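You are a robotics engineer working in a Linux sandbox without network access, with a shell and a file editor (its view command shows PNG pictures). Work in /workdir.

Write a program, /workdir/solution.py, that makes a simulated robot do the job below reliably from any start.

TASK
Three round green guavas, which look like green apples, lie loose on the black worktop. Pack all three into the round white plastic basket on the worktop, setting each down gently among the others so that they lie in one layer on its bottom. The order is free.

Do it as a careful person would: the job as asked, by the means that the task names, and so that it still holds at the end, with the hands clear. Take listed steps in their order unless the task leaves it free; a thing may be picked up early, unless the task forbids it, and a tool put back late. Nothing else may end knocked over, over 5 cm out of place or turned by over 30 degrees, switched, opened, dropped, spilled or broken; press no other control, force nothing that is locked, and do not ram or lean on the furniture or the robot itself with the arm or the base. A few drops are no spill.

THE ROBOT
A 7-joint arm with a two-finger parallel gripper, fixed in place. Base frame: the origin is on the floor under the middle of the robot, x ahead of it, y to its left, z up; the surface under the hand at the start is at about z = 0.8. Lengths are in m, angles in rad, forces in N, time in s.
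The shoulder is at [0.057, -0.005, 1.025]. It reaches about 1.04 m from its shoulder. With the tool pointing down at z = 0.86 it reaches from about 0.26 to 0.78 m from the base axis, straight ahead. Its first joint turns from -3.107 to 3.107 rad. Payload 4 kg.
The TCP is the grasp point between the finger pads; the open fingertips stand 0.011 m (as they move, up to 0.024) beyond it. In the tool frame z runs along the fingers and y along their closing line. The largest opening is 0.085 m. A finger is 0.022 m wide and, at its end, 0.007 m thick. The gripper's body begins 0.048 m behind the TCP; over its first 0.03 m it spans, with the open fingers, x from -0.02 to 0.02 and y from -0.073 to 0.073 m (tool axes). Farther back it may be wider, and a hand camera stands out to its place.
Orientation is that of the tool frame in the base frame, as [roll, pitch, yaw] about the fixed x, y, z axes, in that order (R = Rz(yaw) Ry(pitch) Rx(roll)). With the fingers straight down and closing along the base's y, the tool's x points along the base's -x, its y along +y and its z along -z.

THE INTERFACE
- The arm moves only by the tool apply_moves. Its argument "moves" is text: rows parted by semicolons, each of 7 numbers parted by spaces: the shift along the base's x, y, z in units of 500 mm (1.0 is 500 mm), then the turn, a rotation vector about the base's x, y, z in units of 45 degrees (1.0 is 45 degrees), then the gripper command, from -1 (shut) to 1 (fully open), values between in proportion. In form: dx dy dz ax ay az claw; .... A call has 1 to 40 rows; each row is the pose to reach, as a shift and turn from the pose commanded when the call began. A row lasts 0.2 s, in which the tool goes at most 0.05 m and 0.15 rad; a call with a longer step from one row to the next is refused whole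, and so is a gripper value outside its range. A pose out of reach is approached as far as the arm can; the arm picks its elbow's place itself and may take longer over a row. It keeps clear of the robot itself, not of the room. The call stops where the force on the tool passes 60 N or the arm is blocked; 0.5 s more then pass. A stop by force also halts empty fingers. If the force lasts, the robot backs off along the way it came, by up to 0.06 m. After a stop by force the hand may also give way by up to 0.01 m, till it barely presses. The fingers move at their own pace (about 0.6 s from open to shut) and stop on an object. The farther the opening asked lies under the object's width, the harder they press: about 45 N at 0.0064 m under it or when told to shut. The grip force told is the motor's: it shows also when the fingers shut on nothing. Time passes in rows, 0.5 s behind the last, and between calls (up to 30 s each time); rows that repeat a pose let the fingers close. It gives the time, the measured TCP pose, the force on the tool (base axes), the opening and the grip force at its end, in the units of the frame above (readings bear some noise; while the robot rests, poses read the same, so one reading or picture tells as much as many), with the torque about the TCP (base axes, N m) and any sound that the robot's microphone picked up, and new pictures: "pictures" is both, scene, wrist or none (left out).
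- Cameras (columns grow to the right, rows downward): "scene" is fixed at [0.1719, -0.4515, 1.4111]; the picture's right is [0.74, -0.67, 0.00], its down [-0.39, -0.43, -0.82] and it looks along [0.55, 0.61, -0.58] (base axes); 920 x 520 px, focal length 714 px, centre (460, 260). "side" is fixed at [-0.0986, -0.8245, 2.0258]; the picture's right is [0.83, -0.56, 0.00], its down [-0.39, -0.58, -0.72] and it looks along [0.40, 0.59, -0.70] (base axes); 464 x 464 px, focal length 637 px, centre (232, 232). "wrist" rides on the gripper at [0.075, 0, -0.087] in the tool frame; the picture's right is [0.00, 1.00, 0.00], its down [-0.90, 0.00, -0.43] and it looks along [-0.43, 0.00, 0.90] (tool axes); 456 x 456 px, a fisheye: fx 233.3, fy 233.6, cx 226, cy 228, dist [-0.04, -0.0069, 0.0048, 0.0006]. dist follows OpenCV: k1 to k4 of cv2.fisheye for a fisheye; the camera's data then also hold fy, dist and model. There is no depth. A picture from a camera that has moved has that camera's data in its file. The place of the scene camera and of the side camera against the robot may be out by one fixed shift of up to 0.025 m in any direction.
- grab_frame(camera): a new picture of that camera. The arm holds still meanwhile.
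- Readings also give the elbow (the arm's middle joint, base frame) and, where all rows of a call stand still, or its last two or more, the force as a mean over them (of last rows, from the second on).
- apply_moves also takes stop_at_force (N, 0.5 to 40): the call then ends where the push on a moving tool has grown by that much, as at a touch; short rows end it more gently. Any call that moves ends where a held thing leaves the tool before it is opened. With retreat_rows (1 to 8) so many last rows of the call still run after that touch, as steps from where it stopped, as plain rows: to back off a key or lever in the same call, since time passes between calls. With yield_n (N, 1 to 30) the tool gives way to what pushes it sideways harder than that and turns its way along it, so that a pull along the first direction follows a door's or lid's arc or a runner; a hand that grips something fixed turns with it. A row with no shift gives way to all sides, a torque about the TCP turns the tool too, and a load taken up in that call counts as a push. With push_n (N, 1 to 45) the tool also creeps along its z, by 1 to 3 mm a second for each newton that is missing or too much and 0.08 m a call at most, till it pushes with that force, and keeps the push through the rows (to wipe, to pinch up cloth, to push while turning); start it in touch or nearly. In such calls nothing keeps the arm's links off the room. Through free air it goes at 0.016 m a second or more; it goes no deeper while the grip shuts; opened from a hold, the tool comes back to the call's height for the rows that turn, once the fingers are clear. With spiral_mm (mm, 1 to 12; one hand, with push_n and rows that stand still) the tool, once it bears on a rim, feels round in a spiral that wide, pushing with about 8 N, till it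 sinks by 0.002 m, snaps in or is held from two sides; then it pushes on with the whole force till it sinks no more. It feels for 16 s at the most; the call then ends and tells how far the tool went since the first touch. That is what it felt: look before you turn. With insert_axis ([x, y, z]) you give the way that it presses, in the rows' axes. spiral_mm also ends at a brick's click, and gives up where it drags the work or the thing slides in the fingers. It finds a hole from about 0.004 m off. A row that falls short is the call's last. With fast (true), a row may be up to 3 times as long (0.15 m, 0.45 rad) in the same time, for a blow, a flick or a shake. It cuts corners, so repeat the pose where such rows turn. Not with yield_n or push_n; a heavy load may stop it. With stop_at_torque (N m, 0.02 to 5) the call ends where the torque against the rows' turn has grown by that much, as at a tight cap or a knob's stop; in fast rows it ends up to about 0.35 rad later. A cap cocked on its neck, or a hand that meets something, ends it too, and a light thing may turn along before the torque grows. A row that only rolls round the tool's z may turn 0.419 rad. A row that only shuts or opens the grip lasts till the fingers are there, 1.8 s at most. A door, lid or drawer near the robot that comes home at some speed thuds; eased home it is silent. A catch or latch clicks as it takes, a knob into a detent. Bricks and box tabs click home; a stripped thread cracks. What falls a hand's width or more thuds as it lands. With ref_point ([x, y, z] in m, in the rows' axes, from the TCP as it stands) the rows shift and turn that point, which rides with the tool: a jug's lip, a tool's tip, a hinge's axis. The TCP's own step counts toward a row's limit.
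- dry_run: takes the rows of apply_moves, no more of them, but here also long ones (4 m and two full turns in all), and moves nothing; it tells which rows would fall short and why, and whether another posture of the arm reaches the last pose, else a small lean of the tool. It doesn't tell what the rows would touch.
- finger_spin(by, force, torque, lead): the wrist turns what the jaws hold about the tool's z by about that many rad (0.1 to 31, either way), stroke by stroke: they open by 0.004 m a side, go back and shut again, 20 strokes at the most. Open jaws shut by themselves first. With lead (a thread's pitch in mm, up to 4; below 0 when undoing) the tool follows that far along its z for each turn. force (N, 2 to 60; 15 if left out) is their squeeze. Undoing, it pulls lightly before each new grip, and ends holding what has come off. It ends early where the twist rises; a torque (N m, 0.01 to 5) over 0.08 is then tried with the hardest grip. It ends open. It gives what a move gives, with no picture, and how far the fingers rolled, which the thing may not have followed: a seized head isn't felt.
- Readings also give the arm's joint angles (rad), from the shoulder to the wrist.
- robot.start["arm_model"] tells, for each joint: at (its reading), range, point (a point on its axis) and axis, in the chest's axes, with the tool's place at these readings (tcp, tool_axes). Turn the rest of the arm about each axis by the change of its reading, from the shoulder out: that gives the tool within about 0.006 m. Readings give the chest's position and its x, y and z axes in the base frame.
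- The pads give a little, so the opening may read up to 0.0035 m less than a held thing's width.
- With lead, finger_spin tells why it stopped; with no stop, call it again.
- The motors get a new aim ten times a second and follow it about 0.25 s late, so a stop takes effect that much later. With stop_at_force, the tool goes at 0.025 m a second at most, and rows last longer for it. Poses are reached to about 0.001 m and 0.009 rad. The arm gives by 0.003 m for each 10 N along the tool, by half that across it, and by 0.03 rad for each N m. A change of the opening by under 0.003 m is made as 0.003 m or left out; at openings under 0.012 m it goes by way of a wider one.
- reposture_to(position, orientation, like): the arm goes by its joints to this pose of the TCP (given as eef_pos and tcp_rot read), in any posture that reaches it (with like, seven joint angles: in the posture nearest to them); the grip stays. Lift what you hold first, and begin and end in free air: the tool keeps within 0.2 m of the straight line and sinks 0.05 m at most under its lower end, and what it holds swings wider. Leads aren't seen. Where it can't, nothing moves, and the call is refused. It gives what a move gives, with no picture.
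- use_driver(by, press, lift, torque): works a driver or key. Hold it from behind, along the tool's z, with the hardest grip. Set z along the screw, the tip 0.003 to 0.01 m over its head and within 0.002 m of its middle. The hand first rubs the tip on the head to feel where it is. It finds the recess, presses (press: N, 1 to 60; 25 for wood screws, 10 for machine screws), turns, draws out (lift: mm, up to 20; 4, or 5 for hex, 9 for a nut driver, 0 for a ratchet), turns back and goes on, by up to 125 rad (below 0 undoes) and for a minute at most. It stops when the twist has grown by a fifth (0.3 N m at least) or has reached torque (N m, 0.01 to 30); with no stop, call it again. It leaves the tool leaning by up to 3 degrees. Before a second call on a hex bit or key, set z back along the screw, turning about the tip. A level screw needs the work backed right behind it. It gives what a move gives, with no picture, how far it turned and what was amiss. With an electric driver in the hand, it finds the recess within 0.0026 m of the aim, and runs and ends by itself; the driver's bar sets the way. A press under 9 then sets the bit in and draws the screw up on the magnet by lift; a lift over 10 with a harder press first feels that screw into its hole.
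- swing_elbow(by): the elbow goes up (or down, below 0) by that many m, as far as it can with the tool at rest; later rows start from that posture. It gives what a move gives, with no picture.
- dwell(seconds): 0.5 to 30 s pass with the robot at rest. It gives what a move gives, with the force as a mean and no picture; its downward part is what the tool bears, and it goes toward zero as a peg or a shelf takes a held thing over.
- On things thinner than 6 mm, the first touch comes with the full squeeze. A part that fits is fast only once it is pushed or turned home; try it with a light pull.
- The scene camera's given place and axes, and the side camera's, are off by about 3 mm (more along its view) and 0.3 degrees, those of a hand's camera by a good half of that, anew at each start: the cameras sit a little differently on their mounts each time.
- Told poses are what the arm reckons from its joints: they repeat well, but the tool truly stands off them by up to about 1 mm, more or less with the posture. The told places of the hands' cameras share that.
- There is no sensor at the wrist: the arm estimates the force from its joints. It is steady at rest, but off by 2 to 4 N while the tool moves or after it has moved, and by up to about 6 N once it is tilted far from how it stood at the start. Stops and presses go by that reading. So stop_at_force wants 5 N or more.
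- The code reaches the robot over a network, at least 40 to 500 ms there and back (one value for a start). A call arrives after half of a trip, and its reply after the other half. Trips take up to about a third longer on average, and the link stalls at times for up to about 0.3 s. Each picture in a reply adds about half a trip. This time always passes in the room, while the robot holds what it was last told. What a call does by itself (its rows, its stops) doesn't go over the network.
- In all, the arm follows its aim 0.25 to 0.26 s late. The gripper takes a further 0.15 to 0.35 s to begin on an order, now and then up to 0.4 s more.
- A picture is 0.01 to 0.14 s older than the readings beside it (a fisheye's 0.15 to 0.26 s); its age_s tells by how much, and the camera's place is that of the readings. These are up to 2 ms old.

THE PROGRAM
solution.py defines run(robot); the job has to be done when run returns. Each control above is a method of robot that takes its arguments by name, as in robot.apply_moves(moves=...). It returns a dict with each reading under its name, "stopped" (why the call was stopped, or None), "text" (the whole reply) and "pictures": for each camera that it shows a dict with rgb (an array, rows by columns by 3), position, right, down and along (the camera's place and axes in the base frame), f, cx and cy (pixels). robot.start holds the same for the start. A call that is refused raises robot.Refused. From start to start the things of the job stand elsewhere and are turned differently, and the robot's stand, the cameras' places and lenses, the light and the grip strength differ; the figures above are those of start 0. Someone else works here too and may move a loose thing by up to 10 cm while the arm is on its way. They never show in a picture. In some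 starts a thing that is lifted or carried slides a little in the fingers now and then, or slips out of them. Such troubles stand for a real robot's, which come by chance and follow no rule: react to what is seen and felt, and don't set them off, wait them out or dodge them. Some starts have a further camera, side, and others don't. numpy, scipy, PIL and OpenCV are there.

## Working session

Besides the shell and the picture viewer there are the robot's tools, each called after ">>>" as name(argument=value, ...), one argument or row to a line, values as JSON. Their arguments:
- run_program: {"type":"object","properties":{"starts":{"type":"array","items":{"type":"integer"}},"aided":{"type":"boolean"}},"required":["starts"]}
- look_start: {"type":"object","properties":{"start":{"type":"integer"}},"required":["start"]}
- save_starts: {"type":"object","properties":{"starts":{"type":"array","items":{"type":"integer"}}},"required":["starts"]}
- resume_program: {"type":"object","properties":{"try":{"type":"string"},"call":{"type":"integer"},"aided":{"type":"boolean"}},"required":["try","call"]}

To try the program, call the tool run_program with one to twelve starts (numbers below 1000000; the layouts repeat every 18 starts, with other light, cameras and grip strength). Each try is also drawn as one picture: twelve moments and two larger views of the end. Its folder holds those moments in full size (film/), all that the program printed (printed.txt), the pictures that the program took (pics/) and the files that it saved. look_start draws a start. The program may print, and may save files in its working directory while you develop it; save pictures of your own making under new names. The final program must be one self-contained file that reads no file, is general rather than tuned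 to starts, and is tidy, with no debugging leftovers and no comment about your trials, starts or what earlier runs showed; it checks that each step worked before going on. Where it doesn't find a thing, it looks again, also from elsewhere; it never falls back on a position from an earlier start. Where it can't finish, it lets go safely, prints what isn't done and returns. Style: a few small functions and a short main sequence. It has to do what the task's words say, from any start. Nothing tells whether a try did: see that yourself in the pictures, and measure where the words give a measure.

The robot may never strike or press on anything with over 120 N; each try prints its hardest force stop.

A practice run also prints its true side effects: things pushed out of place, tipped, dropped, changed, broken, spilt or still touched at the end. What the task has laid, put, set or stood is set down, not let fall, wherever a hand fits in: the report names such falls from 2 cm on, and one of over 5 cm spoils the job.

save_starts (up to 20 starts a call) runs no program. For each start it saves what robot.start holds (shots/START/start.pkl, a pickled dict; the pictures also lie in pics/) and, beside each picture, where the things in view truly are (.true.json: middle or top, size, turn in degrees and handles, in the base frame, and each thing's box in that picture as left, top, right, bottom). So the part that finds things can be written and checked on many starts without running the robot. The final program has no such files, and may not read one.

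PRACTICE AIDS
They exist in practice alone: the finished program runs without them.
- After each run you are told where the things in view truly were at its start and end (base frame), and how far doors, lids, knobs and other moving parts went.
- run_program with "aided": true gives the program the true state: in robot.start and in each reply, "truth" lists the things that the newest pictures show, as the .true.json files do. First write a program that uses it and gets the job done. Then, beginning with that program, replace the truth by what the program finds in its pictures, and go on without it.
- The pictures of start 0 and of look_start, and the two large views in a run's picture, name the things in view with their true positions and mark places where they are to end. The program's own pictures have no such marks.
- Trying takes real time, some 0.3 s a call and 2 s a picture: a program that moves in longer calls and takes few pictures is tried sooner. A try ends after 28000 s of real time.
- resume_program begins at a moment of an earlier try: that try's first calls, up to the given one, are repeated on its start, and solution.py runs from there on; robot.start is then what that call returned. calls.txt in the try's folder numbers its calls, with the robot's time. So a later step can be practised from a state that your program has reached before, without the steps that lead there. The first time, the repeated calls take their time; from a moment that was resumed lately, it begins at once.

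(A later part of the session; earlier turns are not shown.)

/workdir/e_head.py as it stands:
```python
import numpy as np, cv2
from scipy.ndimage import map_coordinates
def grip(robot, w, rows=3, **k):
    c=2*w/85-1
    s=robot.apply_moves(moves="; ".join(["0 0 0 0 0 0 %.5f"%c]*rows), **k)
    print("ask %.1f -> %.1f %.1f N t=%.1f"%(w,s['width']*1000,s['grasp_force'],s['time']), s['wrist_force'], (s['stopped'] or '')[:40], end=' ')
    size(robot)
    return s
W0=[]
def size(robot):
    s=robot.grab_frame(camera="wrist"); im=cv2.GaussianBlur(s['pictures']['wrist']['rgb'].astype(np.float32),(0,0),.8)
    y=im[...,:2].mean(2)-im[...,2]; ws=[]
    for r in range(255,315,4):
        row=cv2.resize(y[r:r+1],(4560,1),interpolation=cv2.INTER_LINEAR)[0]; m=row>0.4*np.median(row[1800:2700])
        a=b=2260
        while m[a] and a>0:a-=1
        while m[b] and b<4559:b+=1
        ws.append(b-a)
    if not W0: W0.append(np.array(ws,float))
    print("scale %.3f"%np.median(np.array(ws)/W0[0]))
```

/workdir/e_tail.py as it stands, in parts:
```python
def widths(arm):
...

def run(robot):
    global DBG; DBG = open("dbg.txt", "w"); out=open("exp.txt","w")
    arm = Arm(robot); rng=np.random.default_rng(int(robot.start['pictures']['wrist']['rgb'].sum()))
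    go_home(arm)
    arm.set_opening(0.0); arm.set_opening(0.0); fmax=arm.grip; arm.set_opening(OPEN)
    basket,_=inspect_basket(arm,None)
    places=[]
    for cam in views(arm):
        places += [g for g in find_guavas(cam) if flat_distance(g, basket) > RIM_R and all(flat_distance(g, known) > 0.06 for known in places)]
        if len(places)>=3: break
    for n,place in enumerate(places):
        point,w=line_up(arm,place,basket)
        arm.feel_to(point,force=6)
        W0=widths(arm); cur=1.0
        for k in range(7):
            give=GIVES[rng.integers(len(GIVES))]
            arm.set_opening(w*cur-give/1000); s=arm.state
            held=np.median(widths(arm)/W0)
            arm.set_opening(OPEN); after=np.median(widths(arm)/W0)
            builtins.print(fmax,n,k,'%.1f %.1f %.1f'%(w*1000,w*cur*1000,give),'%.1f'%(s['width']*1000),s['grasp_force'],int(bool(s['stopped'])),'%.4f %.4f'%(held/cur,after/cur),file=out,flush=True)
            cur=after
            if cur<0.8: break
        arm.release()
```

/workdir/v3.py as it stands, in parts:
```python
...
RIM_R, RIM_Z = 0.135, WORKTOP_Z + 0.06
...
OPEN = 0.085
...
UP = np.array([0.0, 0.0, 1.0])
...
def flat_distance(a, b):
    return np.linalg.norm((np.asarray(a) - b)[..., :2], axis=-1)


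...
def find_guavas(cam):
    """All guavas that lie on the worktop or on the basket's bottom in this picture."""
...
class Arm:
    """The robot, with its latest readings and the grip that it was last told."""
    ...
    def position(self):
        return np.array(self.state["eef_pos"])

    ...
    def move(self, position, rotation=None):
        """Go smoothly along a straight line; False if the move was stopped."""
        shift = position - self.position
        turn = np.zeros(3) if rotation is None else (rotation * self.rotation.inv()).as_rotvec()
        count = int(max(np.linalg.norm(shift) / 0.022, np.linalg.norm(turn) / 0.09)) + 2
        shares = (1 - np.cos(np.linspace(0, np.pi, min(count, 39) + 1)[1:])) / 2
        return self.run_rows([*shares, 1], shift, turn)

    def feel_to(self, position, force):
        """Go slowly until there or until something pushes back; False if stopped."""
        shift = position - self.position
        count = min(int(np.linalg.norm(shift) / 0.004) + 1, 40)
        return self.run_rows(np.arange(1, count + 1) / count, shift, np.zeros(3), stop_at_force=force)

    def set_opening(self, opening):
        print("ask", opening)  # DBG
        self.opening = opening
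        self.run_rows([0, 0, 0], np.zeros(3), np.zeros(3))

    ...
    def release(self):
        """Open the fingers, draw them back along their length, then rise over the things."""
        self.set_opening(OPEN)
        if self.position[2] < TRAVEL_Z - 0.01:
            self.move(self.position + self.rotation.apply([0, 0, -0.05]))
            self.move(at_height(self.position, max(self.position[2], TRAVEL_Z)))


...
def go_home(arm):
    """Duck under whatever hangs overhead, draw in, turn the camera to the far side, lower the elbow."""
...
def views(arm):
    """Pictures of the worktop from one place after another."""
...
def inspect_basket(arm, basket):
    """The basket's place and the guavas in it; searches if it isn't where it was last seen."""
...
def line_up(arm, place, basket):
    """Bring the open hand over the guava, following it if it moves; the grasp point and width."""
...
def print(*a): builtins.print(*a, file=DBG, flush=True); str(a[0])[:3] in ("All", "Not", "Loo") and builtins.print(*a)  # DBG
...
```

>>> run_program(
  starts=[20502,90007,1001,8,14,33303],
  aided=true,
)

```text
start 20502: the program ran to its end; ended at 187 s after 161 calls; force stops 0; side effects: guava broken; guava broken; guava broken; picture: runs/024_start20502/film.png
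truly, at the start (base frame, m): guava middle [0.663, -0.178, 0.835], turned -71.0 degrees; guava basket top [0.841, 0.071, 0.804], turned -135.0 degrees; guava middle [0.632, -0.006, 0.833], turned -124.0 degrees; guava middle [0.464, 0.199, 0.835], turned -84.0 degrees; plastic bowl middle [0.813, -0.247, 0.827], turned -135.0 degrees; flask carrying handle middle [0.827, -0.346, 1.027], turned to 0.0 degrees (shut -130.0, open 0.0); plastic basket middle [0.841, 0.071, 0.83], turned -135.0 degrees; pepper jar lid middle [0.936, -0.118, 0.944], turned -100.0 degrees; bag of dried onions middle [0.587, 0.124, 1.46], turned -135.0 degrees; pepper jar middle [0.936, -0.118, 0.874], turned -100.0 degrees
truly, at the end (base frame, m): guava middle [0.66, -0.179, 0.835], turned -70.0 degrees; guava basket top [0.841, 0.071, 0.804], turned -135.0 degrees; guava middle [0.63, -0.004, 0.833], turned -125.0 degrees; guava middle [0.46, 0.199, 0.835], turned -87.0 degrees; second ring key middle [0.491, 0.272, 0.806], slid to -0.0 (shut 0.0, open 0.002); hob plus key middle [0.407, 0.357, 0.806], slid to -0.0 (shut 0.0, open 0.002); hob power key middle [0.364, 0.4, 0.806], slid to -0.0 (shut 0.0, open 0.002); hob minus key middle [0.322, 0.442, 0.806], slid to -0.0 (shut 0.0, open 0.002); bag of greens middle [0.795, 0.345, 0.893]; plastic basket middle [0.841, 0.071, 0.83], turned -135.0 degrees
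truly, parts that move: flask carrying handle turns from -130 (shut) to 0 (open) degrees: 0 at the start, 0 to 0 on the way, 0 at the end; hob plus key slides from 0 (shut) to 2 (open) mm: -0 at the start, -0 to -0 on the way, -0 at the end; second ring key slides from 0 (shut) to 2 (open) mm: -0 at the start, -0 to -0 on the way, -0 at the end; hob power key slides from 0 (shut) to 2 (open) mm: -0 at the start, -0 to -0 on the way, -0 at the end; hob minus key slides from 0 (shut) to 2 (open) mm: -0 at the start, -0 to -0 on the way, -0 at the end; first ring key slides from 0 (shut) to 2 (open) mm: -0 at the start, -0 to -0 on the way, -0 at the end; kettle switch turns from 0 (shut) to 14 (open) degrees: 0 at the start, 0 to 0 on the way, 0 at the end

start 90007: the program ran to its end; ended at 184 s after 161 calls; force stops 0; side effects: none; picture: runs/024_start90007/film.png
truly, at the start (base frame, m): guava middle [0.582, -0.09, 0.835], turned 142.0 degrees; guava basket top [0.735, 0.035, 0.804], turned -135.0 degrees; guava middle [0.523, -0.178, 0.833], turned 70.0 degrees; guava middle [0.308, 0.168, 0.835], turned -98.0 degrees; flask carrying handle middle [0.721, -0.381, 1.027], turned to 0.0 degrees (shut -130.0, open 0.0); tap spout middle [0.505, -0.694, 1.049], turned to -50.0 degrees (shut -50.0, open 55.0); plastic bowl middle [0.707, -0.283, 0.827], turned -135.0 degrees
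truly, at the end (base frame, m): guava middle [0.584, -0.088, 0.835], turned 140.0 degrees; guava basket top [0.735, 0.035, 0.804], turned -135.0 degrees; guava middle [0.523, -0.176, 0.833], turned 68.0 degrees; guava middle [0.305, 0.168, 0.835], turned -100.0 degrees; second ring key middle [0.385, 0.237, 0.806], slid to -0.0 (shut 0.0, open 0.002); hob plus key middle [0.3, 0.322, 0.806], slid to -0.0 (shut 0.0, open 0.002); hob power key middle [0.258, 0.364, 0.806], slid to -0.0 (shut 0.0, open 0.002); hob minus key middle [0.216, 0.407, 0.806], slid to -0.0 (shut 0.0, open 0.002); first ring key middle [0.131, 0.491, 0.806], slid to -0.0 (shut 0.0, open 0.002); bag of greens middle [0.689, 0.31, 0.893]; kettle switch middle [0.285, 0.603, 0.844], turned to 0.0 degrees (shut 0.0, open 14.0)
truly, parts that move: flask carrying handle turns from -130 (shut) to 0 (open) degrees: 0 at the start, 0 to 0 on the way, 0 at the end; tap spout turns from -50 (shut) to 55 (open) degrees: -50 at the start, -50 to -50 on the way, -50 at the end; tap lever turns from 0 (shut) to 50 (open) degrees: 0 at the start, 0 to 0 on the way, 0 at the end; second ring key slides from 0 (shut) to 2 (open) mm: -0 at the start, -0 to -0 on the way, -0 at the end; hob plus key slides from 0 (shut) to 2 (open) mm: -0 at the start, -0 to -0 on the way, -0 at the end; hob power key slides from 0 (shut) to 2 (open) mm: -0 at the start, -0 to -0 on the way, -0 at the end; first ring key slides from 0 (shut) to 2 (open) mm: -0 at the start, -0 to -0 on the way, -0 at the end; hob minus key slides from 0 (shut) to 2 (open) mm: -0 at the start, -0 to -0 on the way, -0 at the end
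solution.py:608: RuntimeWarning: divide by zero encountered in divide
  held=np.median(widths(arm)/W0)
solution.py:609: RuntimeWarning: divide by zero encountered in divide
  arm.set_opening(OPEN); after=np.median(widths(arm)/W0)
solution.py:608: RuntimeWarning: invalid value encountered in divide
  held=np.median(widths(arm)/W0)

start 1001: the program ran to its end; ended at 193 s after 163 calls; force stops 0; side effects: none; picture: runs/024_start1001/film.png
truly, at the start (base frame, m): guava middle [0.449, -0.195, 0.835], turned 45.0 degrees; guava basket top [0.735, 0.106, 0.804], turned -135.0 degrees; guava middle [0.515, 0.015, 0.833], turned -14.0 degrees; guava middle [0.33, 0.212, 0.835], turned -133.0 degrees; bag of dried onions middle [0.481, 0.159, 1.46], turned -135.0 degrees; flask carrying handle middle [0.721, -0.311, 1.027], turned to 0.0 degrees (shut -130.0, open 0.0); plastic basket middle [0.735, 0.106, 0.83], turned -135.0 degrees; pepper jar lid middle [0.829, -0.083, 0.944], turned -100.0 degrees; plastic bowl middle [0.707, -0.212, 0.827], turned -135.0 degrees; second ring key middle [0.385, 0.308, 0.806], slid to -0.0 (shut 0.0, open 0.002); pepper jar middle [0.829, -0.083, 0.874], turned -100.0 degrees
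truly, at the end (base frame, m): guava middle [0.449, -0.194, 0.835], turned 44.0 degrees; guava basket top [0.735, 0.106, 0.804], turned -135.0 degrees; guava middle [0.517, 0.015, 0.833], turned -16.0 degrees; guava middle [0.328, 0.214, 0.835], turned -136.0 degrees; plastic bowl middle [0.707, -0.212, 0.827], turned -135.0 degrees; flask carrying handle middle [0.721, -0.311, 1.027], turned to 0.0 degrees (shut -130.0, open 0.0); vacuum flask middle [0.782, -0.325, 0.972], turned -120.0 degrees; pepper jar lid middle [0.829, -0.083, 0.944], turned -100.0 degrees; pepper jar middle [0.829, -0.083, 0.874], turned -100.0 degrees; plastic basket middle [0.735, 0.106, 0.83], turned -135.0 degrees; sink plug middle [0.682, -0.541, 0.817], turned -135.0 degrees; flask stopper middle [0.798, -0.334, 1.154], turned -120.0 degrees
truly, parts that move: flask carrying handle turns from -130 (shut) to 0 (open) degrees: 0 at the start, 0 to 0 on the way, 0 at the end; second ring key slides from 0 (shut) to 2 (open) mm: -0 at the start, -0 to -0 on the way, -0 at the end; hob plus key slides from 0 (shut) to 2 (open) mm: -0 at the start, -0 to -0 on the way, -0 at the end; hob power key slides from 0 (shut) to 2 (open) mm: -0 at the start, -0 to -0 on the way, -0 at the end; hob minus key slides from 0 (shut) to 2 (open) mm: -0 at the start, -0 to -0 on the way, -0 at the end; first ring key slides from 0 (shut) to 2 (open) mm: -0 at the start, -0 to -0 on the way, -0 at the end

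start 8: the program ran to its end; ended at 207 s after 163 calls; force stops 0; side effects: guava broken; guava broken; guava broken; picture: runs/024_start8/film.png
truly, at the start (base frame, m): guava middle [0.559, -0.148, 0.835], turned 16.0 degrees; guava basket top [0.735, 0.035, 0.804], turned -135.0 degrees; guava middle [0.433, -0.211, 0.833], turned -84.0 degrees; guava middle [0.301, 0.159, 0.835], turned 32.0 degrees; second ring key middle [0.385, 0.237, 0.806], slid to -0.0 (shut 0.0, open 0.002); hob plus key middle [0.3, 0.322, 0.806], slid to -0.0 (shut 0.0, open 0.002); hob power key middle [0.258, 0.364, 0.806], slid to -0.0 (shut 0.0, open 0.002); hob minus key middle [0.216, 0.407, 0.806], slid to -0.0 (shut 0.0, open 0.002); bag of greens middle [0.689, 0.31, 0.893]; kettle switch middle [0.285, 0.603, 0.844], turned to 0.0 degrees (shut 0.0, open 14.0); first ring key middle [0.131, 0.491, 0.806], slid to -0.0 (shut 0.0, open 0.002); glass kettle middle [0.294, 0.679, 0.929], turned -97.0 degrees; kettle lid middle [0.298, 0.708, 1.039], turned to -0.0 degrees (shut 0.0, open 82.0); kettle base middle [0.298, 0.713, 0.817], turned -97.0 degrees
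truly, at the end (base frame, m): guava middle [0.558, -0.147, 0.835], turned 15.0 degrees; guava basket top [0.735, 0.035, 0.804], turned -135.0 degrees; guava middle [0.435, -0.214, 0.833], turned -85.0 degrees; guava middle [0.299, 0.16, 0.835], turned 35.0 degrees; plastic bowl middle [0.707, -0.283, 0.827], turned -135.0 degrees; flask carrying handle middle [0.721, -0.381, 1.027], turned to 0.0 degrees (shut -130.0, open 0.0); pepper jar lid middle [0.829, -0.153, 0.944], turned -100.0 degrees; plastic basket middle [0.735, 0.035, 0.83], turned -135.0 degrees; pepper jar middle [0.829, -0.153, 0.874], turned -100.0 degrees; vacuum flask middle [0.782, -0.395, 0.972], turned -120.0 degrees
truly, parts that move: second ring key slides from 0 (shut) to 2 (open) mm: -0 at the start, -0 to -0 on the way, -0 at the end; hob plus key slides from 0 (shut) to 2 (open) mm: -0 at the start, -0 to -0 on the way, -0 at the end; hob power key slides from 0 (shut) to 2 (open) mm: -0 at the start, -0 to -0 on the way, -0 at the end; hob minus key slides from 0 (shut) to 2 (open) mm: -0 at the start, -0 to -0 on the way, -0 at the end; kettle switch turns from 0 (shut) to 14 (open) degrees: 0 at the start, 0 to 0 on the way, 0 at the end; first ring key slides from 0 (shut) to 2 (open) mm: -0 at the start, -0 to -0 on the way, -0 at the end; kettle lid turns from 0 (shut) to 82 (open) degrees: -0 at the start, -0 to -0 on the way, -0 at the end; flask carrying handle turns from -130 (shut) to 0 (open) degrees: 0 at the start, 0 to 0 on the way, 0 at the end

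start 14: the program ran to its end; ended at 186 s after 163 calls; force stops 0; side effects: guava broken; picture: runs/024_start14/film.png
truly, at the start (base frame, m): guava middle [0.629, -0.23, 0.835], turned -151.0 degrees; guava basket top [0.806, 0.036, 0.804], turned -135.0 degrees; guava middle [0.566, -0.012, 0.833], turned -176.0 degrees; guava middle [0.428, 0.148, 0.835], turned -37.0 degrees; second ring key middle [0.456, 0.237, 0.806], slid to -0.0 (shut 0.0, open 0.002); hob plus key middle [0.371, 0.322, 0.806], slid to -0.0 (shut 0.0, open 0.002); plastic basket middle [0.806, 0.036, 0.83], turned -135.0 degrees; hob power key middle [0.329, 0.364, 0.806], slid to -0.0 (shut 0.0, open 0.002); bag of dried onions middle [0.551, 0.088, 1.46], turned -135.0 degrees; bag of greens middle [0.759, 0.31, 0.893]; hob minus key middle [0.286, 0.407, 0.806], slid to -0.0 (shut 0.0, open 0.002)
truly, at the end (base frame, m): guava middle [0.628, -0.23, 0.835], turned -151.0 degrees; guava basket top [0.806, 0.036, 0.804], turned -135.0 degrees; guava middle [0.567, -0.01, 0.833], turned -177.0 degrees; guava middle [0.429, 0.15, 0.835], turned -37.0 degrees; second ring key middle [0.456, 0.237, 0.806], slid to -0.0 (shut 0.0, open 0.002); hob plus key middle [0.371, 0.322, 0.806], slid to -0.0 (shut 0.0, open 0.002); hob power key middle [0.329, 0.364, 0.806], slid to -0.0 (shut 0.0, open 0.002); hob minus key middle [0.286, 0.407, 0.806], slid to -0.0 (shut 0.0, open 0.002); bag of greens middle [0.759, 0.31, 0.893]; plastic basket middle [0.806, 0.036, 0.83], turned -135.0 degrees; first ring key middle [0.201, 0.491, 0.806], slid to -0.0 (shut 0.0, open 0.002)
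truly, parts that move: second ring key slides from 0 (shut) to 2 (open) mm: -0 at the start, -0 to -0 on the way, -0 at the end; hob plus key slides from 0 (shut) to 2 (open) mm: -0 at the start, -0 to -0 on the way, -0 at the end; hob power key slides from 0 (shut) to 2 (open) mm: -0 at the start, -0 to -0 on the way, -0 at the end; hob minus key slides from 0 (shut) to 2 (open) mm: -0 at the start, -0 to -0 on the way, -0 at the end; flask carrying handle turns from -130 (shut) to 0 (open) degrees: 0 at the start, 0 to 0 on the way, 0 at the end; first ring key slides from 0 (shut) to 2 (open) mm: -0 at the start, -0 to -0 on the way, -0 at the end; kettle switch turns from 0 (shut) to 14 (open) degrees: 0 at the start, 0 to 0 on the way, 0 at the end

start 33303: the program ran to its end; ended at 208 s after 163 calls; force stops 0; side effects: none; picture: runs/024_start33303/film.png
truly, at the start (base frame, m): guava middle [0.561, -0.162, 0.835], turned -93.0 degrees; guava basket top [0.771, 0.071, 0.804], turned -135.0 degrees; guava middle [0.526, 0.023, 0.833], turned -110.0 degrees; guava middle [0.28, 0.318, 0.835], turned -148.0 degrees; second ring key middle [0.421, 0.272, 0.806], slid to -0.0 (shut 0.0, open 0.002); hob plus key middle [0.336, 0.357, 0.806], slid to -0.0 (shut 0.0, open 0.002); hob power key middle [0.293, 0.4, 0.806], slid to -0.0 (shut 0.0, open 0.002); hob minus key middle [0.251, 0.442, 0.806], slid to -0.0 (shut 0.0, open 0.002); bag of greens middle [0.724, 0.345, 0.893]; kettle switch middle [0.32, 0.638, 0.844], turned to 0.0 degrees (shut 0.0, open 14.0); first ring key middle [0.166, 0.527, 0.806], slid to -0.0 (shut 0.0, open 0.002); bag of dried onions middle [0.516, 0.124, 1.46], turned -135.0 degrees; plastic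 basket middle [0.771, 0.071, 0.83], turned -135.0 degrees
truly, at the end (base frame, m): guava middle [0.561, -0.16, 0.835], turned -93.0 degrees; guava basket top [0.771, 0.071, 0.804], turned -135.0 degrees; guava middle [0.525, 0.024, 0.833], turned -112.0 degrees; guava middle [0.28, 0.318, 0.835], turned -145.0 degrees; hob plus key middle [0.336, 0.357, 0.806], slid to -0.0 (shut 0.0, open 0.002); hob power key middle [0.293, 0.4, 0.806], slid to -0.0 (shut 0.0, open 0.002); hob minus key middle [0.251, 0.442, 0.806], slid to -0.0 (shut 0.0, open 0.002); second ring key middle [0.421, 0.272, 0.806], slid to -0.0 (shut 0.0, open 0.002); first ring key middle [0.166, 0.527, 0.806], slid to -0.0 (shut 0.0, open 0.002); kettle switch middle [0.32, 0.638, 0.844], turned to 0.0 degrees (shut 0.0, open 14.0); glass kettle middle [0.329, 0.715, 0.929], turned -97.0 degrees; kettle lid middle [0.334, 0.743, 1.039], turned to -0.0 degrees (shut 0.0, open 82.0); bag of greens middle [0.724, 0.345, 0.893]; kettle base middle [0.334, 0.748, 0.817], turned -97.0 degrees
truly, parts that move: second ring key slides from 0 (shut) to 2 (open) mm: -0 at the start, -0 to -0 on the way, -0 at the end; hob plus key slides from 0 (shut) to 2 (open) mm: -0 at the start, -0 to -0 on the way, -0 at the end; hob power key slides from 0 (shut) to 2 (open) mm: -0 at the start, -0 to -0 on the way, -0 at the end; hob minus key slides from 0 (shut) to 2 (open) mm: -0 at the start, -0 to -0 on the way, -0 at the end; kettle switch turns from 0 (shut) to 14 (open) degrees: 0 at the start, 0 to 0 on the way, 0 at the end; first ring key slides from 0 (shut) to 2 (open) mm: -0 at the start, -0 to -0 on the way, -0 at the end; kettle lid turns from 0 (shut) to 82 (open) degrees: -0 at the start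, -0 to -0 on the way, -0 at the end
```

```bash
cd /workdir && for d in runs/024_start*; do echo $d $(head -1 $d/exp.txt | cut -d' ' -f1); awk '{if($3==0)printf "\n w%s:",$4; printf " [g%d r%+.1f %sN%s %.1f/%.1f]",$6,$7-($5-$6),$8,($9?" STOP":""),100*(1-$10),100*(1-$11)}END{print ""}' $d/exp.txt | grep -v '^$'; done
```

```text
runs/024_start1001 27.0
 w67.3: [g7 r+2.5 8.9N 5.7/-1.1] [g11 r+3.4 15.5N 9.6/2.0] [g8 r+2.5 10.7N 6.9/0.0] [g10 r+3.7 15.8N 7.5/-0.2] [g11 r+3.4 17.0N 9.4/1.2] [g7 r+1.8 7.7N 5.1/-0.4] [g8 r+2.6 7.0N 5.6/-0.1]
 w72.7: [g9 r+2.7 9.3N 3.9/-0.7] [g8 r+1.9 6.7N 3.9/0.4] [g10 r+3.1 11.0N 5.0/0.1] [g8 r+2.3 6.5N 3.2/0.2] [g7 r+1.9 4.9N 2.6/-0.4] [g7 r+1.6 4.7N 2.8/0.2] [g11 r+3.3 14.2N 5.8/-0.3]
 w73.8: [g11 r+2.4 12.2N 7.5/0.3] [g7 r+1.4 3.2N 3.0/0.3] [g10 r+2.6 8.4N 5.7/0.1] [g10 r+2.7 9.1N 5.3/-0.5] [g11 r+2.5 12.0N 6.8/0.6] [g9 r+2.1 7.1N 4.7/-0.3] [g7 r+1.1 3.6N 3.1/0.1]
runs/024_start14 30.5
 w74.2: [g11 r+2.4 12.4N 5.8/-0.9] [g9 r+0.9 2.9N STOP 5.0/3.2] [g8 r+1.5 4.9N 3.4/0.3] [g10 r+2.0 9.5N 5.4/-0.1] [g7 r+1.0 3.8N 2.7/0.3] [g9 r+2.0 6.8N 4.2/0.1] [g10 r+2.2 9.8N 5.4/0.9]
 w68.0: [g10 r+2.8 16.4N 10.7/3.1] [g11 r+3.5 15.8N 12.2/5.1] [g11 r+3.7 18.3N 11.2/3.4] [g8 r+3.1 16.2N 7.8/0.2] [g10 r+4.6 19.7N 8.9/0.5] [g8 r+3.2 17.1N 8.1/0.0] [g7 r+2.5 13.5N 7.7/0.5]
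 w73.5: [g11 r+2.7 12.2N 7.2/0.6] [g10 r+2.1 8.4N 6.2/0.2] [g11 r+2.9 12.5N 6.5/-0.3] [g10 r+2.5 10.4N 6.1/-0.2] [g10 r+1.9 9.5N 6.2/0.3] [g9 r+1.9 6.6N 5.7/-0.2] [g9 r+1.8 7.0N 5.6/0.0]
runs/024_start20502 31.8
 w73.3: [g9 r+4.2 0.0N STOP 5.8/4.5] [g9 r+0.6 0.0N STOP 4.9/4.4] [g11 r+2.0 10.6N 6.5/-0.3] [g11 r+2.3 3.2N STOP 6.6/5.0] [g10 r+0.9 2.5N STOP 5.8/3.0] [g7 r+1.5 2.9N STOP 1.9/0.4] [g9 r+1.5 4.5N 4.5/0.1]
 w67.9: [g10 r+2.1 9.7N 9.6/4.6] [g11 r+2.2 13.0N 11.4/5.1] [g11 r+2.6 15.7N 10.6/4.5] [g7 r+2.4 12.8N 5.7/-0.0] [g7 r+2.4 10.5N 5.6/-0.1] [g7 r+2.3 10.3N 5.5/0.0] [g10 r+2.4 15.4N 9.9/3.4]
 w73.0: [g10 r+2.6 11.7N 6.5/1.8] [g10 r+2.4 11.6N 9.0/2.9] [g7 r+1.7 9.4N 5.5/-0.7] [g10 r+2.6 12.3N 7.0/1.2] [g11 r+2.9 14.7N 9.2/2.2] [g11 r+2.8 14.9N 8.8/1.8] [g10 r+2.7 15.6N 7.5/0.5]
runs/024_start33303 21.2
 w74.2: [g10 r+3.7 11.1N 6.6/-0.3] [g11 r+4.4 12.2N 6.9/-0.1] [g8 r+2.6 6.4N 4.8/0.3] [g9 r+3.6 8.6N 5.6/0.4] [g11 r+4.7 13.2N 7.0/0.2] [g11 r+4.8 13.7N 6.8/0.6] [g10 r+4.3 12.5N 6.5/-0.6]
 w68.2: [g7 r+2.4 5.8N 3.9/0.5] [g11 r+5.0 13.9N 6.2/0.2] [g11 r+5.2 13.6N 6.0/0.1] [g8 r+3.2 10.0N 5.0/-0.1] [g7 r+2.4 7.8N 4.0/0.3] [g9 r+3.4 11.3N 5.5/-0.1] [g10 r+4.3 13.0N 6.1/0.2]
 w73.8: [g7 r+2.1 5.1N 4.8/0.3] [g10 r+3.6 11.1N 6.7/-0.3] [g9 r+2.9 8.2N 6.1/0.4] [g8 r+2.4 6.2N 5.0/0.1] [g11 r+4.1 11.5N 6.9/0.4] [g7 r+1.8 4.7N 4.3/-0.1] [g10 r+3.3 9.7N 6.4/0.1]
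runs/024_start8 29.9
 w73.6: [g7 r+0.6 0.0N STOP 5.0/4.8] [g9 r+2.2 10.7N 6.0/0.0] [g11 r+3.3 15.5N 7.1/-0.2] [g7 r+1.6 5.1N 3.7/0.4] [g10 r+2.4 14.9N 6.8/-0.0] [g8 r+2.0 6.2N 4.8/0.2] [g8 r+3.5 2.1N STOP 5.7/4.8]
 w73.3: [g7 r+1.7 4.9N 3.5/0.3] [g8 r+2.1 6.0N 4.0/-0.2] [g10 r+2.6 10.7N 6.2/0.4] [g9 r+1.9 9.7N 5.8/0.1] [g11 r+2.4 13.7N 7.8/1.6] [g8 r+0.0 0.2N 6.3/5.6] [g7 r+1.4 8.1N 4.1/-0.2]
 w67.9: [g7 r+2.8 11.1N 5.6/0.9] [g7 r+2.9 12.9N 5.9/0.1] [g9 r+2.6 14.4N 8.6/3.7] [g9 r+3.1 11.0N 9.0/4.1] [g7 r+2.5 14.1N 6.1/0.4] [g9 r+3.1 13.6N 9.0/3.3] [g10 r+3.7 16.3N 9.7/4.4]
runs/024_start90007 18.7
 w67.4: [g9 r+4.5 11.8N 6.0/-0.8] [g7 r+2.6 8.9N 5.4/-0.1] [g10 r+4.9 11.5N 6.6/0.1] [g11 r+6.0 12.8N 6.5/-0.1] [g8 r+3.5 8.8N 100.0/-0.2] [g8 r+3.3 8.4N 5.4/0.0] [g11 r+5.2 13.8N 6.9/-0.1]
 w74.1: [g9 r+3.6 8.7N 4.2/-1.1] [g11 r+4.0 11.9N 6.1/0.0] [g8 r+2.7 6.9N 4.8/0.1] [g9 r+2.9 8.6N 5.0/0.2] [g7 r+2.3 5.8N 3.6/-0.8] [g11 r+4.2 11.0N 6.2/0.2] [g7 r+2.4 4.8N 3.7/-0.4]
 w73.5: [g8 r+1.8 5.4N 3.7/1.1] [g7 r+2.3 5.0N 4.0/-0.3] [g7 r+1.7 4.5N 4.3/-0.3] [g7 r+1.8 4.5N 4.0/0.0] [g8 r+2.2 5.2N 4.8/-0.2] [g11 r+3.9 10.0N 6.8/0.4] [g9 r+2.7 7.1N 5.7/-0.0]
```

```bash
cd /workdir && python - <<'EOF'
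s=open('e_tail.py').read()
s=s[:s.index('def run(robot)')]+'''
def rows(arm, items):
    arm.opening=items[-1][1]
    arm.state=arm.robot.apply_moves(moves="; ".join("0 0 %.5f 0 0 0 %.5f"%(dz/0.5,2*o/OPEN-1) for dz,o in items))

def close(arm,style,w,point):
    g=0.009
    if style=='direct': arm.set_opening(w-g)
    if style=='pre': arm.set_opening(w+.003); arm.set_opening(w-g)
    if style=='touch': arm.set_opening(w-.002); arm.set_opening(w-g)
    if style=='ramp':
        arm.set_opening(w+.003); rows(arm,[(0.0003*i,w+.003-(g+.003)*i/12) for i in range(1,13)]+[(0.0036,w-g)]*3)
    if style=='high': arm.move(point+0.010*UP); arm.set_opening(w-g)
    if style=='low': arm.move(point-0.007*UP); arm.set_opening(w-g)
    if style=='lift': rows(arm,[(0.002*i,w-g) for i in range(1,5)]+[(0.008,w-g)]*2)

def run(robot):
    global DBG; DBG = open("dbg.txt", "w"); out=open("exp.txt","w")
    arm = Arm(robot); rng=np.random.default_rng(int(robot.start['pictures']['wrist']['rgb'].sum()))
    go_home(arm)
    arm.set_opening(0.0); arm.set_opening(0.0); fmax=arm.grip; arm.set_opening(OPEN)
    basket,_=inspect_basket(arm,None)
    places=[]
    for cam in views(arm):
        places += [g for g in find_guavas(cam) if flat_distance(g, basket) > RIM_R and all(flat_distance(g, known) > 0.06 for known in places)]
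        if len(places)>=3: break
    for n,place in enumerate(places):
        point,w=line_up(arm,place,basket)
        arm.feel_to(point,force=6)
        W0=np.maximum(widths(arm),1); cur=1.0
        for k,style in enumerate([*rng.permutation(STYLES),*rng.permutation(STYLES)]):
            close(arm,style,w*cur,point); s=arm.state; ask=arm.opening
            if arm.position[2]>point[2]+.002 and style in('lift','ramp'): arm.move(point+.001*UP)
            arm.set_opening(OPEN)
            if np.linalg.norm(arm.position-point)>.0007: arm.move(point)
            after=np.median(widths(arm)/W0)
            builtins.print(fmax,n,k,'%.1f'%(w*1000),style,'%.1f'%((s['width']-ask)*1000),s['grasp_force'],int(bool(s['stopped'])),'%.1f'%(100-100*after/cur),file=out,flush=True)
            cur=after
            if cur<0.76: break
        arm.release()
'''
open('e_tail2.py','w').write(s)
EOF
(cat v3.py; echo 'STYLES=["direct","pre","touch","ramp","high","low","lift"]'; cat e_tail2.py) > solution.py
cat > e_sum.py <<'EOF'
import glob,sys,collections,numpy as np
R=collections.defaultdict(list)
for f in sorted(glob.glob(sys.argv[1]+'/exp.txt')):
    L=[l.split() for l in open(f)]; print(f,L[0][0],len(L))
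    for l in L: R[l[4]].append((float(l[8]),int(l[7]),float(l[6]),l[3]))
for k,v in R.items():
    p=np.array([x[0] for x in v]); print(f"{k:8s} n={len(v)} stops={sum(x[1] for x in v)} >2%:{(p>2).sum()} >4%:{(p>4).sum()} F={np.median([x[2] for x in v]):.1f}", ' '.join(('%.0f%s'%(max(x[0],0),'s' if x[1] else '')) for x in v))
EOF
```

```text
(no output)
```

>>> run_program(
  starts=[20502,8,14,22],
  aided=true,
)

```text
start 20502: the program ran to its end; ended at 368 s after 274 calls; force stops 0; side effects: guava broken; guava broken; guava broken; picture: runs/025_start20502/film.png
truly, at the start (base frame, m): guava middle [0.663, -0.178, 0.835], turned -71.0 degrees; guava basket top [0.841, 0.071, 0.804], turned -135.0 degrees; guava middle [0.632, -0.006, 0.833], turned -124.0 degrees; guava middle [0.464, 0.199, 0.835], turned -84.0 degrees; plastic bowl middle [0.813, -0.247, 0.827], turned -135.0 degrees; flask carrying handle middle [0.827, -0.346, 1.027], turned to 0.0 degrees (shut -130.0, open 0.0); plastic basket middle [0.841, 0.071, 0.83], turned -135.0 degrees; pepper jar lid middle [0.936, -0.118, 0.944], turned -100.0 degrees; bag of dried onions middle [0.587, 0.124, 1.46], turned -135.0 degrees; pepper jar middle [0.936, -0.118, 0.874], turned -100.0 degrees
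truly, at the end (base frame, m): guava middle [0.659, -0.179, 0.835], turned -69.0 degrees; guava basket top [0.841, 0.071, 0.804], turned -135.0 degrees; guava middle [0.632, -0.002, 0.833], turned -129.0 degrees; guava middle [0.459, 0.198, 0.835], turned -83.0 degrees; second ring key middle [0.491, 0.272, 0.806], slid to -0.0 (shut 0.0, open 0.002); hob plus key middle [0.407, 0.357, 0.806], slid to -0.0 (shut 0.0, open 0.002); hob power key middle [0.364, 0.4, 0.806], slid to -0.0 (shut 0.0, open 0.002); hob minus key middle [0.322, 0.442, 0.806], slid to -0.0 (shut 0.0, open 0.002); bag of greens middle [0.795, 0.345, 0.893]; plastic basket middle [0.841, 0.071, 0.83], turned -135.0 degrees
truly, parts that move: flask carrying handle turns from -130 (shut) to 0 (open) degrees: 0 at the start, 0 to 0 on the way, 0 at the end; hob plus key slides from 0 (shut) to 2 (open) mm: -0 at the start, -0 to -0 on the way, -0 at the end; second ring key slides from 0 (shut) to 2 (open) mm: -0 at the start, -0 to -0 on the way, -0 at the end; hob power key slides from 0 (shut) to 2 (open) mm: -0 at the start, -0 to -0 on the way, -0 at the end; hob minus key slides from 0 (shut) to 2 (open) mm: -0 at the start, -0 to -0 on the way, -0 at the end; first ring key slides from 0 (shut) to 2 (open) mm: -0 at the start, -0 to -0 on the way, -0 at the end; kettle switch turns from 0 (shut) to 14 (open) degrees: 0 at the start, 0 to 0 on the way, 0 at the end

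start 8: the program ran to its end; ended at 401 s after 279 calls; force stops 0; side effects: guava broken; guava broken; picture: runs/025_start8/film.png
truly, at the start (base frame, m): guava middle [0.559, -0.148, 0.835], turned 16.0 degrees; guava basket top [0.735, 0.035, 0.804], turned -135.0 degrees; guava middle [0.433, -0.211, 0.833], turned -84.0 degrees; guava middle [0.301, 0.159, 0.835], turned 32.0 degrees; second ring key middle [0.385, 0.237, 0.806], slid to -0.0 (shut 0.0, open 0.002); hob plus key middle [0.3, 0.322, 0.806], slid to -0.0 (shut 0.0, open 0.002); hob power key middle [0.258, 0.364, 0.806], slid to -0.0 (shut 0.0, open 0.002); hob minus key middle [0.216, 0.407, 0.806], slid to -0.0 (shut 0.0, open 0.002); bag of greens middle [0.689, 0.31, 0.893]; kettle switch middle [0.285, 0.603, 0.844], turned to 0.0 degrees (shut 0.0, open 14.0); first ring key middle [0.131, 0.491, 0.806], slid to -0.0 (shut 0.0, open 0.002); glass kettle middle [0.294, 0.679, 0.929], turned -97.0 degrees; kettle lid middle [0.298, 0.708, 1.039], turned to -0.0 degrees (shut 0.0, open 82.0); kettle base middle [0.298, 0.713, 0.817], turned -97.0 degrees
truly, at the end (base frame, m): guava middle [0.561, -0.148, 0.835], turned 14.0 degrees; guava basket top [0.735, 0.035, 0.804], turned -135.0 degrees; guava middle [0.435, -0.214, 0.833], turned -85.0 degrees; guava middle [0.301, 0.161, 0.835], turned 30.0 degrees; plastic bowl middle [0.707, -0.283, 0.827], turned -135.0 degrees; flask carrying handle middle [0.721, -0.381, 1.027], turned to 0.0 degrees (shut -130.0, open 0.0); pepper jar lid middle [0.829, -0.153, 0.944], turned -100.0 degrees; plastic basket middle [0.735, 0.035, 0.83], turned -135.0 degrees; pepper jar middle [0.829, -0.153, 0.874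], turned -100.0 degrees; vacuum flask middle [0.782, -0.395, 0.972], turned -120.0 degrees
truly, parts that move: second ring key slides from 0 (shut) to 2 (open) mm: -0 at the start, -0 to -0 on the way, -0 at the end; hob plus key slides from 0 (shut) to 2 (open) mm: -0 at the start, -0 to -0 on the way, -0 at the end; hob power key slides from 0 (shut) to 2 (open) mm: -0 at the start, -0 to -0 on the way, -0 at the end; hob minus key slides from 0 (shut) to 2 (open) mm: -0 at the start, -0 to -0 on the way, -0 at the end; kettle switch turns from 0 (shut) to 14 (open) degrees: 0 at the start, 0 to 0 on the way, 0 at the end; first ring key slides from 0 (shut) to 2 (open) mm: -0 at the start, -0 to -0 on the way, -0 at the end; kettle lid turns from 0 (shut) to 82 (open) degrees: -0 at the start, -0 to -0 on the way, -0 at the end; flask carrying handle turns from -130 (shut) to 0 (open) degrees: 0 at the start, 0 to 0 on the way, 0 at the end

start 14: the program ran to its end; ended at 363 s after 277 calls; force stops 0; side effects: guava broken; guava broken; guava broken; picture: runs/025_start14/film.png
truly, at the start (base frame, m): guava middle [0.629, -0.23, 0.835], turned -151.0 degrees; guava basket top [0.806, 0.036, 0.804], turned -135.0 degrees; guava middle [0.566, -0.012, 0.833], turned -176.0 degrees; guava middle [0.428, 0.148, 0.835], turned -37.0 degrees; second ring key middle [0.456, 0.237, 0.806], slid to -0.0 (shut 0.0, open 0.002); hob plus key middle [0.371, 0.322, 0.806], slid to -0.0 (shut 0.0, open 0.002); plastic basket middle [0.806, 0.036, 0.83], turned -135.0 degrees; hob power key middle [0.329, 0.364, 0.806], slid to -0.0 (shut 0.0, open 0.002); bag of dried onions middle [0.551, 0.088, 1.46], turned -135.0 degrees; bag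 of greens middle [0.759, 0.31, 0.893]; hob minus key middle [0.286, 0.407, 0.806], slid to -0.0 (shut 0.0, open 0.002)
truly, at the end (base frame, m): guava middle [0.63, -0.229, 0.835], turned -151.0 degrees; guava basket top [0.806, 0.036, 0.804], turned -135.0 degrees; guava middle [0.567, -0.01, 0.833], turned 178.0 degrees; guava middle [0.428, 0.148, 0.835], turned -31.0 degrees; second ring key middle [0.456, 0.237, 0.806], slid to -0.0 (shut 0.0, open 0.002); hob plus key middle [0.371, 0.322, 0.806], slid to -0.0 (shut 0.0, open 0.002); hob power key middle [0.329, 0.364, 0.806], slid to -0.0 (shut 0.0, open 0.002); hob minus key middle [0.286, 0.407, 0.806], slid to -0.0 (shut 0.0, open 0.002); bag of greens middle [0.759, 0.31, 0.893]; plastic basket middle [0.806, 0.036, 0.83], turned -135.0 degrees; first ring key middle [0.201, 0.491, 0.806], slid to -0.0 (shut 0.0, open 0.002)
truly, parts that move: second ring key slides from 0 (shut) to 2 (open) mm: -0 at the start, -0 to -0 on the way, -0 at the end; hob plus key slides from 0 (shut) to 2 (open) mm: -0 at the start, -0 to -0 on the way, -0 at the end; hob power key slides from 0 (shut) to 2 (open) mm: -0 at the start, -0 to -0 on the way, -0 at the end; hob minus key slides from 0 (shut) to 2 (open) mm: -0 at the start, -0 to -0 on the way, -0 at the end; flask carrying handle turns from -130 (shut) to 0 (open) degrees: 0 at the start, 0 to 0 on the way, 0 at the end; first ring key slides from 0 (shut) to 2 (open) mm: -0 at the start, -0 to -0 on the way, -0 at the end; kettle switch turns from 0 (shut) to 14 (open) degrees: 0 at the start, 0 to 0 on the way, 0 at the end

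start 22: the program ran to its end; ended at 374 s after 275 calls; force stops 0; side effects: guava broken; guava broken; guava broken; picture: runs/025_start22/film.png
truly, at the start (base frame, m): guava middle [0.526, -0.194, 0.835], turned -139.0 degrees; guava basket top [0.735, 0.035, 0.804], turned -135.0 degrees; guava middle [0.439, 0.06, 0.833], turned -141.0 degrees; guava middle [0.287, 0.181, 0.835], turned 100.0 degrees; plastic basket middle [0.735, 0.035, 0.83], turned -135.0 degrees; plastic bowl middle [0.707, -0.283, 0.827], turned -135.0 degrees; pepper jar lid middle [0.829, -0.153, 0.944], turned -100.0 degrees; pepper jar middle [0.829, -0.153, 0.874], turned -100.0 degrees; flask carrying handle middle [0.721, -0.381, 1.027], turned to 0.0 degrees (shut -130.0, open 0.0); salt jar lid middle [0.902, -0.071, 0.944], turned -60.0 degrees; salt jar middle [0.902, -0.071, 0.874], turned -60.0 degrees; vacuum flask middle [0.782, -0.395, 0.972], turned -120.0 degrees; second ring key middle [0.385, 0.237, 0.806], slid to -0.0 (shut 0.0, open 0.002); chopping board stand middle [0.907, -0.25, 0.897], turned -135.0 degrees; sugar jar lid middle [0.877, 0.149, 0.944], turned -85.0 degrees; chopping board middle [0.941, -0.254, 0.96], turned -135.0 degrees
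truly, at the end (base frame, m): guava middle [0.528, -0.193, 0.835], turned -139.0 degrees; guava basket top [0.735, 0.035, 0.804], turned -135.0 degrees; guava middle [0.437, 0.061, 0.833], turned -146.0 degrees; guava middle [0.289, 0.182, 0.835], turned 100.0 degrees; second ring key middle [0.385, 0.237, 0.806], slid to -0.0 (shut 0.0, open 0.002); plastic basket middle [0.735, 0.035, 0.83], turned -135.0 degrees; hob plus key middle [0.3, 0.322, 0.806], slid to -0.0 (shut 0.0, open 0.002); bag of greens middle [0.689, 0.31, 0.893]; hob power key middle [0.258, 0.364, 0.806], slid to -0.0 (shut 0.0, open 0.002); hob minus key middle [0.216, 0.407, 0.806], slid to -0.0 (shut 0.0, open 0.002); pepper jar lid middle [0.829, -0.153, 0.944], turned -100.0 degrees; sugar jar lid middle [0.877, 0.149, 0.944], turned -85.0 degrees; plastic bowl middle [0.707, -0.283, 0.827], turned -135.0 degrees
truly, parts that move: flask carrying handle turns from -130 (shut) to 0 (open) degrees: 0 at the start, 0 to 0 on the way, 0 at the end; second ring key slides from 0 (shut) to 2 (open) mm: -0 at the start, -0 to -0 on the way, -0 at the end; hob plus key slides from 0 (shut) to 2 (open) mm: -0 at the start, -0 to -0 on the way, -0 at the end; hob power key slides from 0 (shut) to 2 (open) mm: -0 at the start, -0 to -0 on the way, -0 at the end; hob minus key slides from 0 (shut) to 2 (open) mm: -0 at the start, -0 to -0 on the way, -0 at the end; first ring key slides from 0 (shut) to 2 (open) mm: -0 at the start, -0 to -0 on the way, -0 at the end; kettle switch turns from 0 (shut) to 14 (open) degrees: 0 at the start, 0 to 0 on the way, 0 at the end
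```

```bash
cd /workdir && python e_sum.py 'runs/025_*'
```

```text
runs/025_start14/exp.txt 30.2 42
runs/025_start20502/exp.txt 31.3 42
runs/025_start22/exp.txt 31.2 42
runs/025_start8/exp.txt 29.9 42
touch    n=24 stops=1 >2%:8 >4%:1 F=10.2 0 0 2 3 5s 2 0 -0 1 0 2 1 4 0 0 0 2 4 1 0 0 0 3 4
high     n=24 stops=2 >2%:4 >4%:2 F=12.2 6s 0 -0 -0 0 1 0 0 1 0 1 1 0 3 7s 1 1 1 0 2 -0 0 3 0
lift     n=24 stops=3 >2%:6 >4%:3 F=9.7 1 0 0 2 0 0 6s 0 0 9s 1 3 0 0 8s 0 1 0 0 0 0 0 3 0
low      n=24 stops=3 >2%:5 >4%:2 F=10.0 5s 4s 2 1 0 0 7s 1 2 0 1 0 1 1 0 0 0 0 0 0 0 0 1 2
direct   n=24 stops=3 >2%:4 >4%:3 F=11.0 0 0 2 0 0 0 6s 0 0 0 2 0 1 0 1 -0 10s 2 0 0 7s 0 2 1
pre      n=24 stops=4 >2%:6 >4%:2 F=10.2 5s 3s 2 0 5s 0 0 0 2 0 1 1 0 2 1 0 0 1 0 0s 0 1 3 2
ramp     n=24 stops=2 >2%:3 >4%:1 F=11.6 0 0 0 0 0 0 6s 0 0 0 0 0 0 1 0 2 1 2 0 0s 2 1 1 1
```

```bash
cd /workdir && cp v3.py solution.py && for d in runs/025_start*; do echo $d; awk '{if($3==0)printf "\n w%s:",$4; printf " %s(%s,%s%s)%s",substr($5,1,2),$6,int($7+.5),($8?"S":""),int($9+.5)}END{print ""}' $d/exp.txt | grep -v '^$'; done
```

```text
runs/025_start14
 w74.1: to(2.1,6)-1 hi(0.7,0S)6 li(1.4,5)1 lo(3.2,3S)5 di(2.1,11)-1 pr(2.7,0S)5 ra(1.7,7)0 ra(1.5,7)0 hi(1.6,7)0 pr(1.0,3S)3 lo(2.7,2S)4 to(2.1,7)0 li(1.3,5)0 di(1.3,5)0
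 w67.6: ra(3.0,14)0 lo(3.1,12)2 li(3.0,15)-1 to(2.4,13)2 di(2.8,17)2 pr(3.0,18)2 hi(3.7,15)0 lo(3.3,16)1 hi(3.7,19)0 ra(3.3,16)0 to(3.1,11)3 di(3.4,16)1 li(3.0,16)2 pr(4.0,20)0
 w73.3: hi(2.5,12)0 di(2.3,11)0 lo(2.6,9)0 to(2.8,0S)5 ra(1.9,7)1 li(2.3,8)-2 pr(1.1,2S)5 to(2.3,7)2 li(2.6,8)0 hi(2.3,10)1 ra(2.0,11)0 di(2.1,12)0 pr(2.3,10)0 lo(2.1,11)0
runs/025_start20502
 w73.0: hi(1.9,12)-1 lo(0.2,0S)7 di(0.5,0S)6 ra(2.3,3S)6 pr(1.8,9)0 li(0.8,3S)6 to(2.1,11)0 di(2.0,10)0 to(1.7,10)0 lo(2.0,9)1 li(2.2,9)0 pr(1.8,9)0 ra(1.6,12)0 hi(1.8,10)0
 w68.0: ra(1.8,12)1 lo(2.1,9)2 hi(2.1,9)1 to(1.9,10)1 pr(1.7,9)2 li(2.1,10)0 di(2.1,11)0 di(2.3,11)0 to(2.2,10)0 li(1.8,0S)9 hi(2.7,13)0 ra(2.1,12)0 lo(2.4,16)1 pr(2.2,13)0
 w72.7: pr(1.9,12)1 lo(2.3,10)1 to(2.3,10)2 li(2.8,11)1 hi(2.5,15)1 di(2.3,10)2 ra(2.7,16)0 ra(2.7,17)0 to(2.7,14)1 hi(2.6,12)1 di(2.9,16)0 pr(2.7,13)1 lo(2.4,15)0 li(2.5,13)3
runs/025_start22
 w73.1: lo(3.6,16)1 hi(3.7,17)0 li(2.7,14)0 to(2.3,9)4 pr(3.3,18)0 ra(3.0,16)0 di(3.0,16)1 di(3.3,18)0 li(3.4,18)-1 hi(3.0,12)3 ra(3.4,16)1 to(4.0,18)0 lo(3.5,17)1 pr(3.7,16)2
 w73.5: di(2.5,8)1 li(0.5,0S)8 to(1.8,12)0 pr(2.2,9)1 ra(1.6,11)0 lo(1.8,10)0 hi(2.4,0S)7 li(1.5,12)0 ra(1.5,6)2 to(2.0,11)0 di(2.2,11)0 pr(2.1,10)0 hi(1.8,10)1 lo(1.9,10)0
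 w68.1: ra(2.0,12)1 di(1.1,0S)10 lo(2.9,17)0 li(2.3,14)1 hi(2.8,17)1 to(2.7,13)2 pr(3.7,19)0 ra(3.1,14)2 pr(3.3,17)1 di(3.1,20)2 hi(3.4,21)1 lo(3.5,22)0 to(2.6,15)4 li(3.8,22)-1
runs/025_start8
 w73.5: pr(1.9,9)0 di(2.4,9)1 ra(2.2,7)0 to(2.0,8)1 hi(2.5,12)-1 lo(2.2,7)0 li(1.6,5)0 di(1.8,5)0 ra(2.2,7S)-1 hi(1.1,4)2 pr(2.0,6S)0 to(1.7,6)0 lo(1.9,5)0 li(1.8,5)-1
 w73.2: li(2.2,9)0 ra(1.0,5)2 di(0.6,0S)7 hi(2.4,10)0 pr(1.9,10)0 lo(2.4,8)0 to(2.0,10)0 to(2.2,10)-1 li(1.7,9)0 pr(1.6,5)1 lo(1.6,9)0 hi(2.1,9)0 di(1.9,9)0 ra(1.5,7)1
 w67.9: hi(2.7,13)3 pr(2.6,14)3 to(3.3,14)3 li(2.9,15)3 di(4.3,18)2 lo(4.2,17)1 ra(3.9,17)1 di(4.1,19)1 to(3.6,16)4 ra(4.8,19)1 pr(3.7,18)2 hi(4.7,20)0 li(4.0,18)1 lo(3.8,18)2
```

```bash
cd /workdir && cat e_head.py > solution.py; cat >> solution.py <<'EOF'
def run(robot):
    size(robot)
    for f in (4,6,8,8,10,10,12,15):
        s=robot.finger_spin(by=0.1 if f!=8 else -0.1,force=f)
        print(f,s['time'],s['width'],s['grasp_force'],np.round(s['tcp_rot'],2),s['text'].split('\n')[0][:200],end=' '); size(robot)
        grip(robot,85)
    print(s['text'])
EOF
```

```text
(no output)
```

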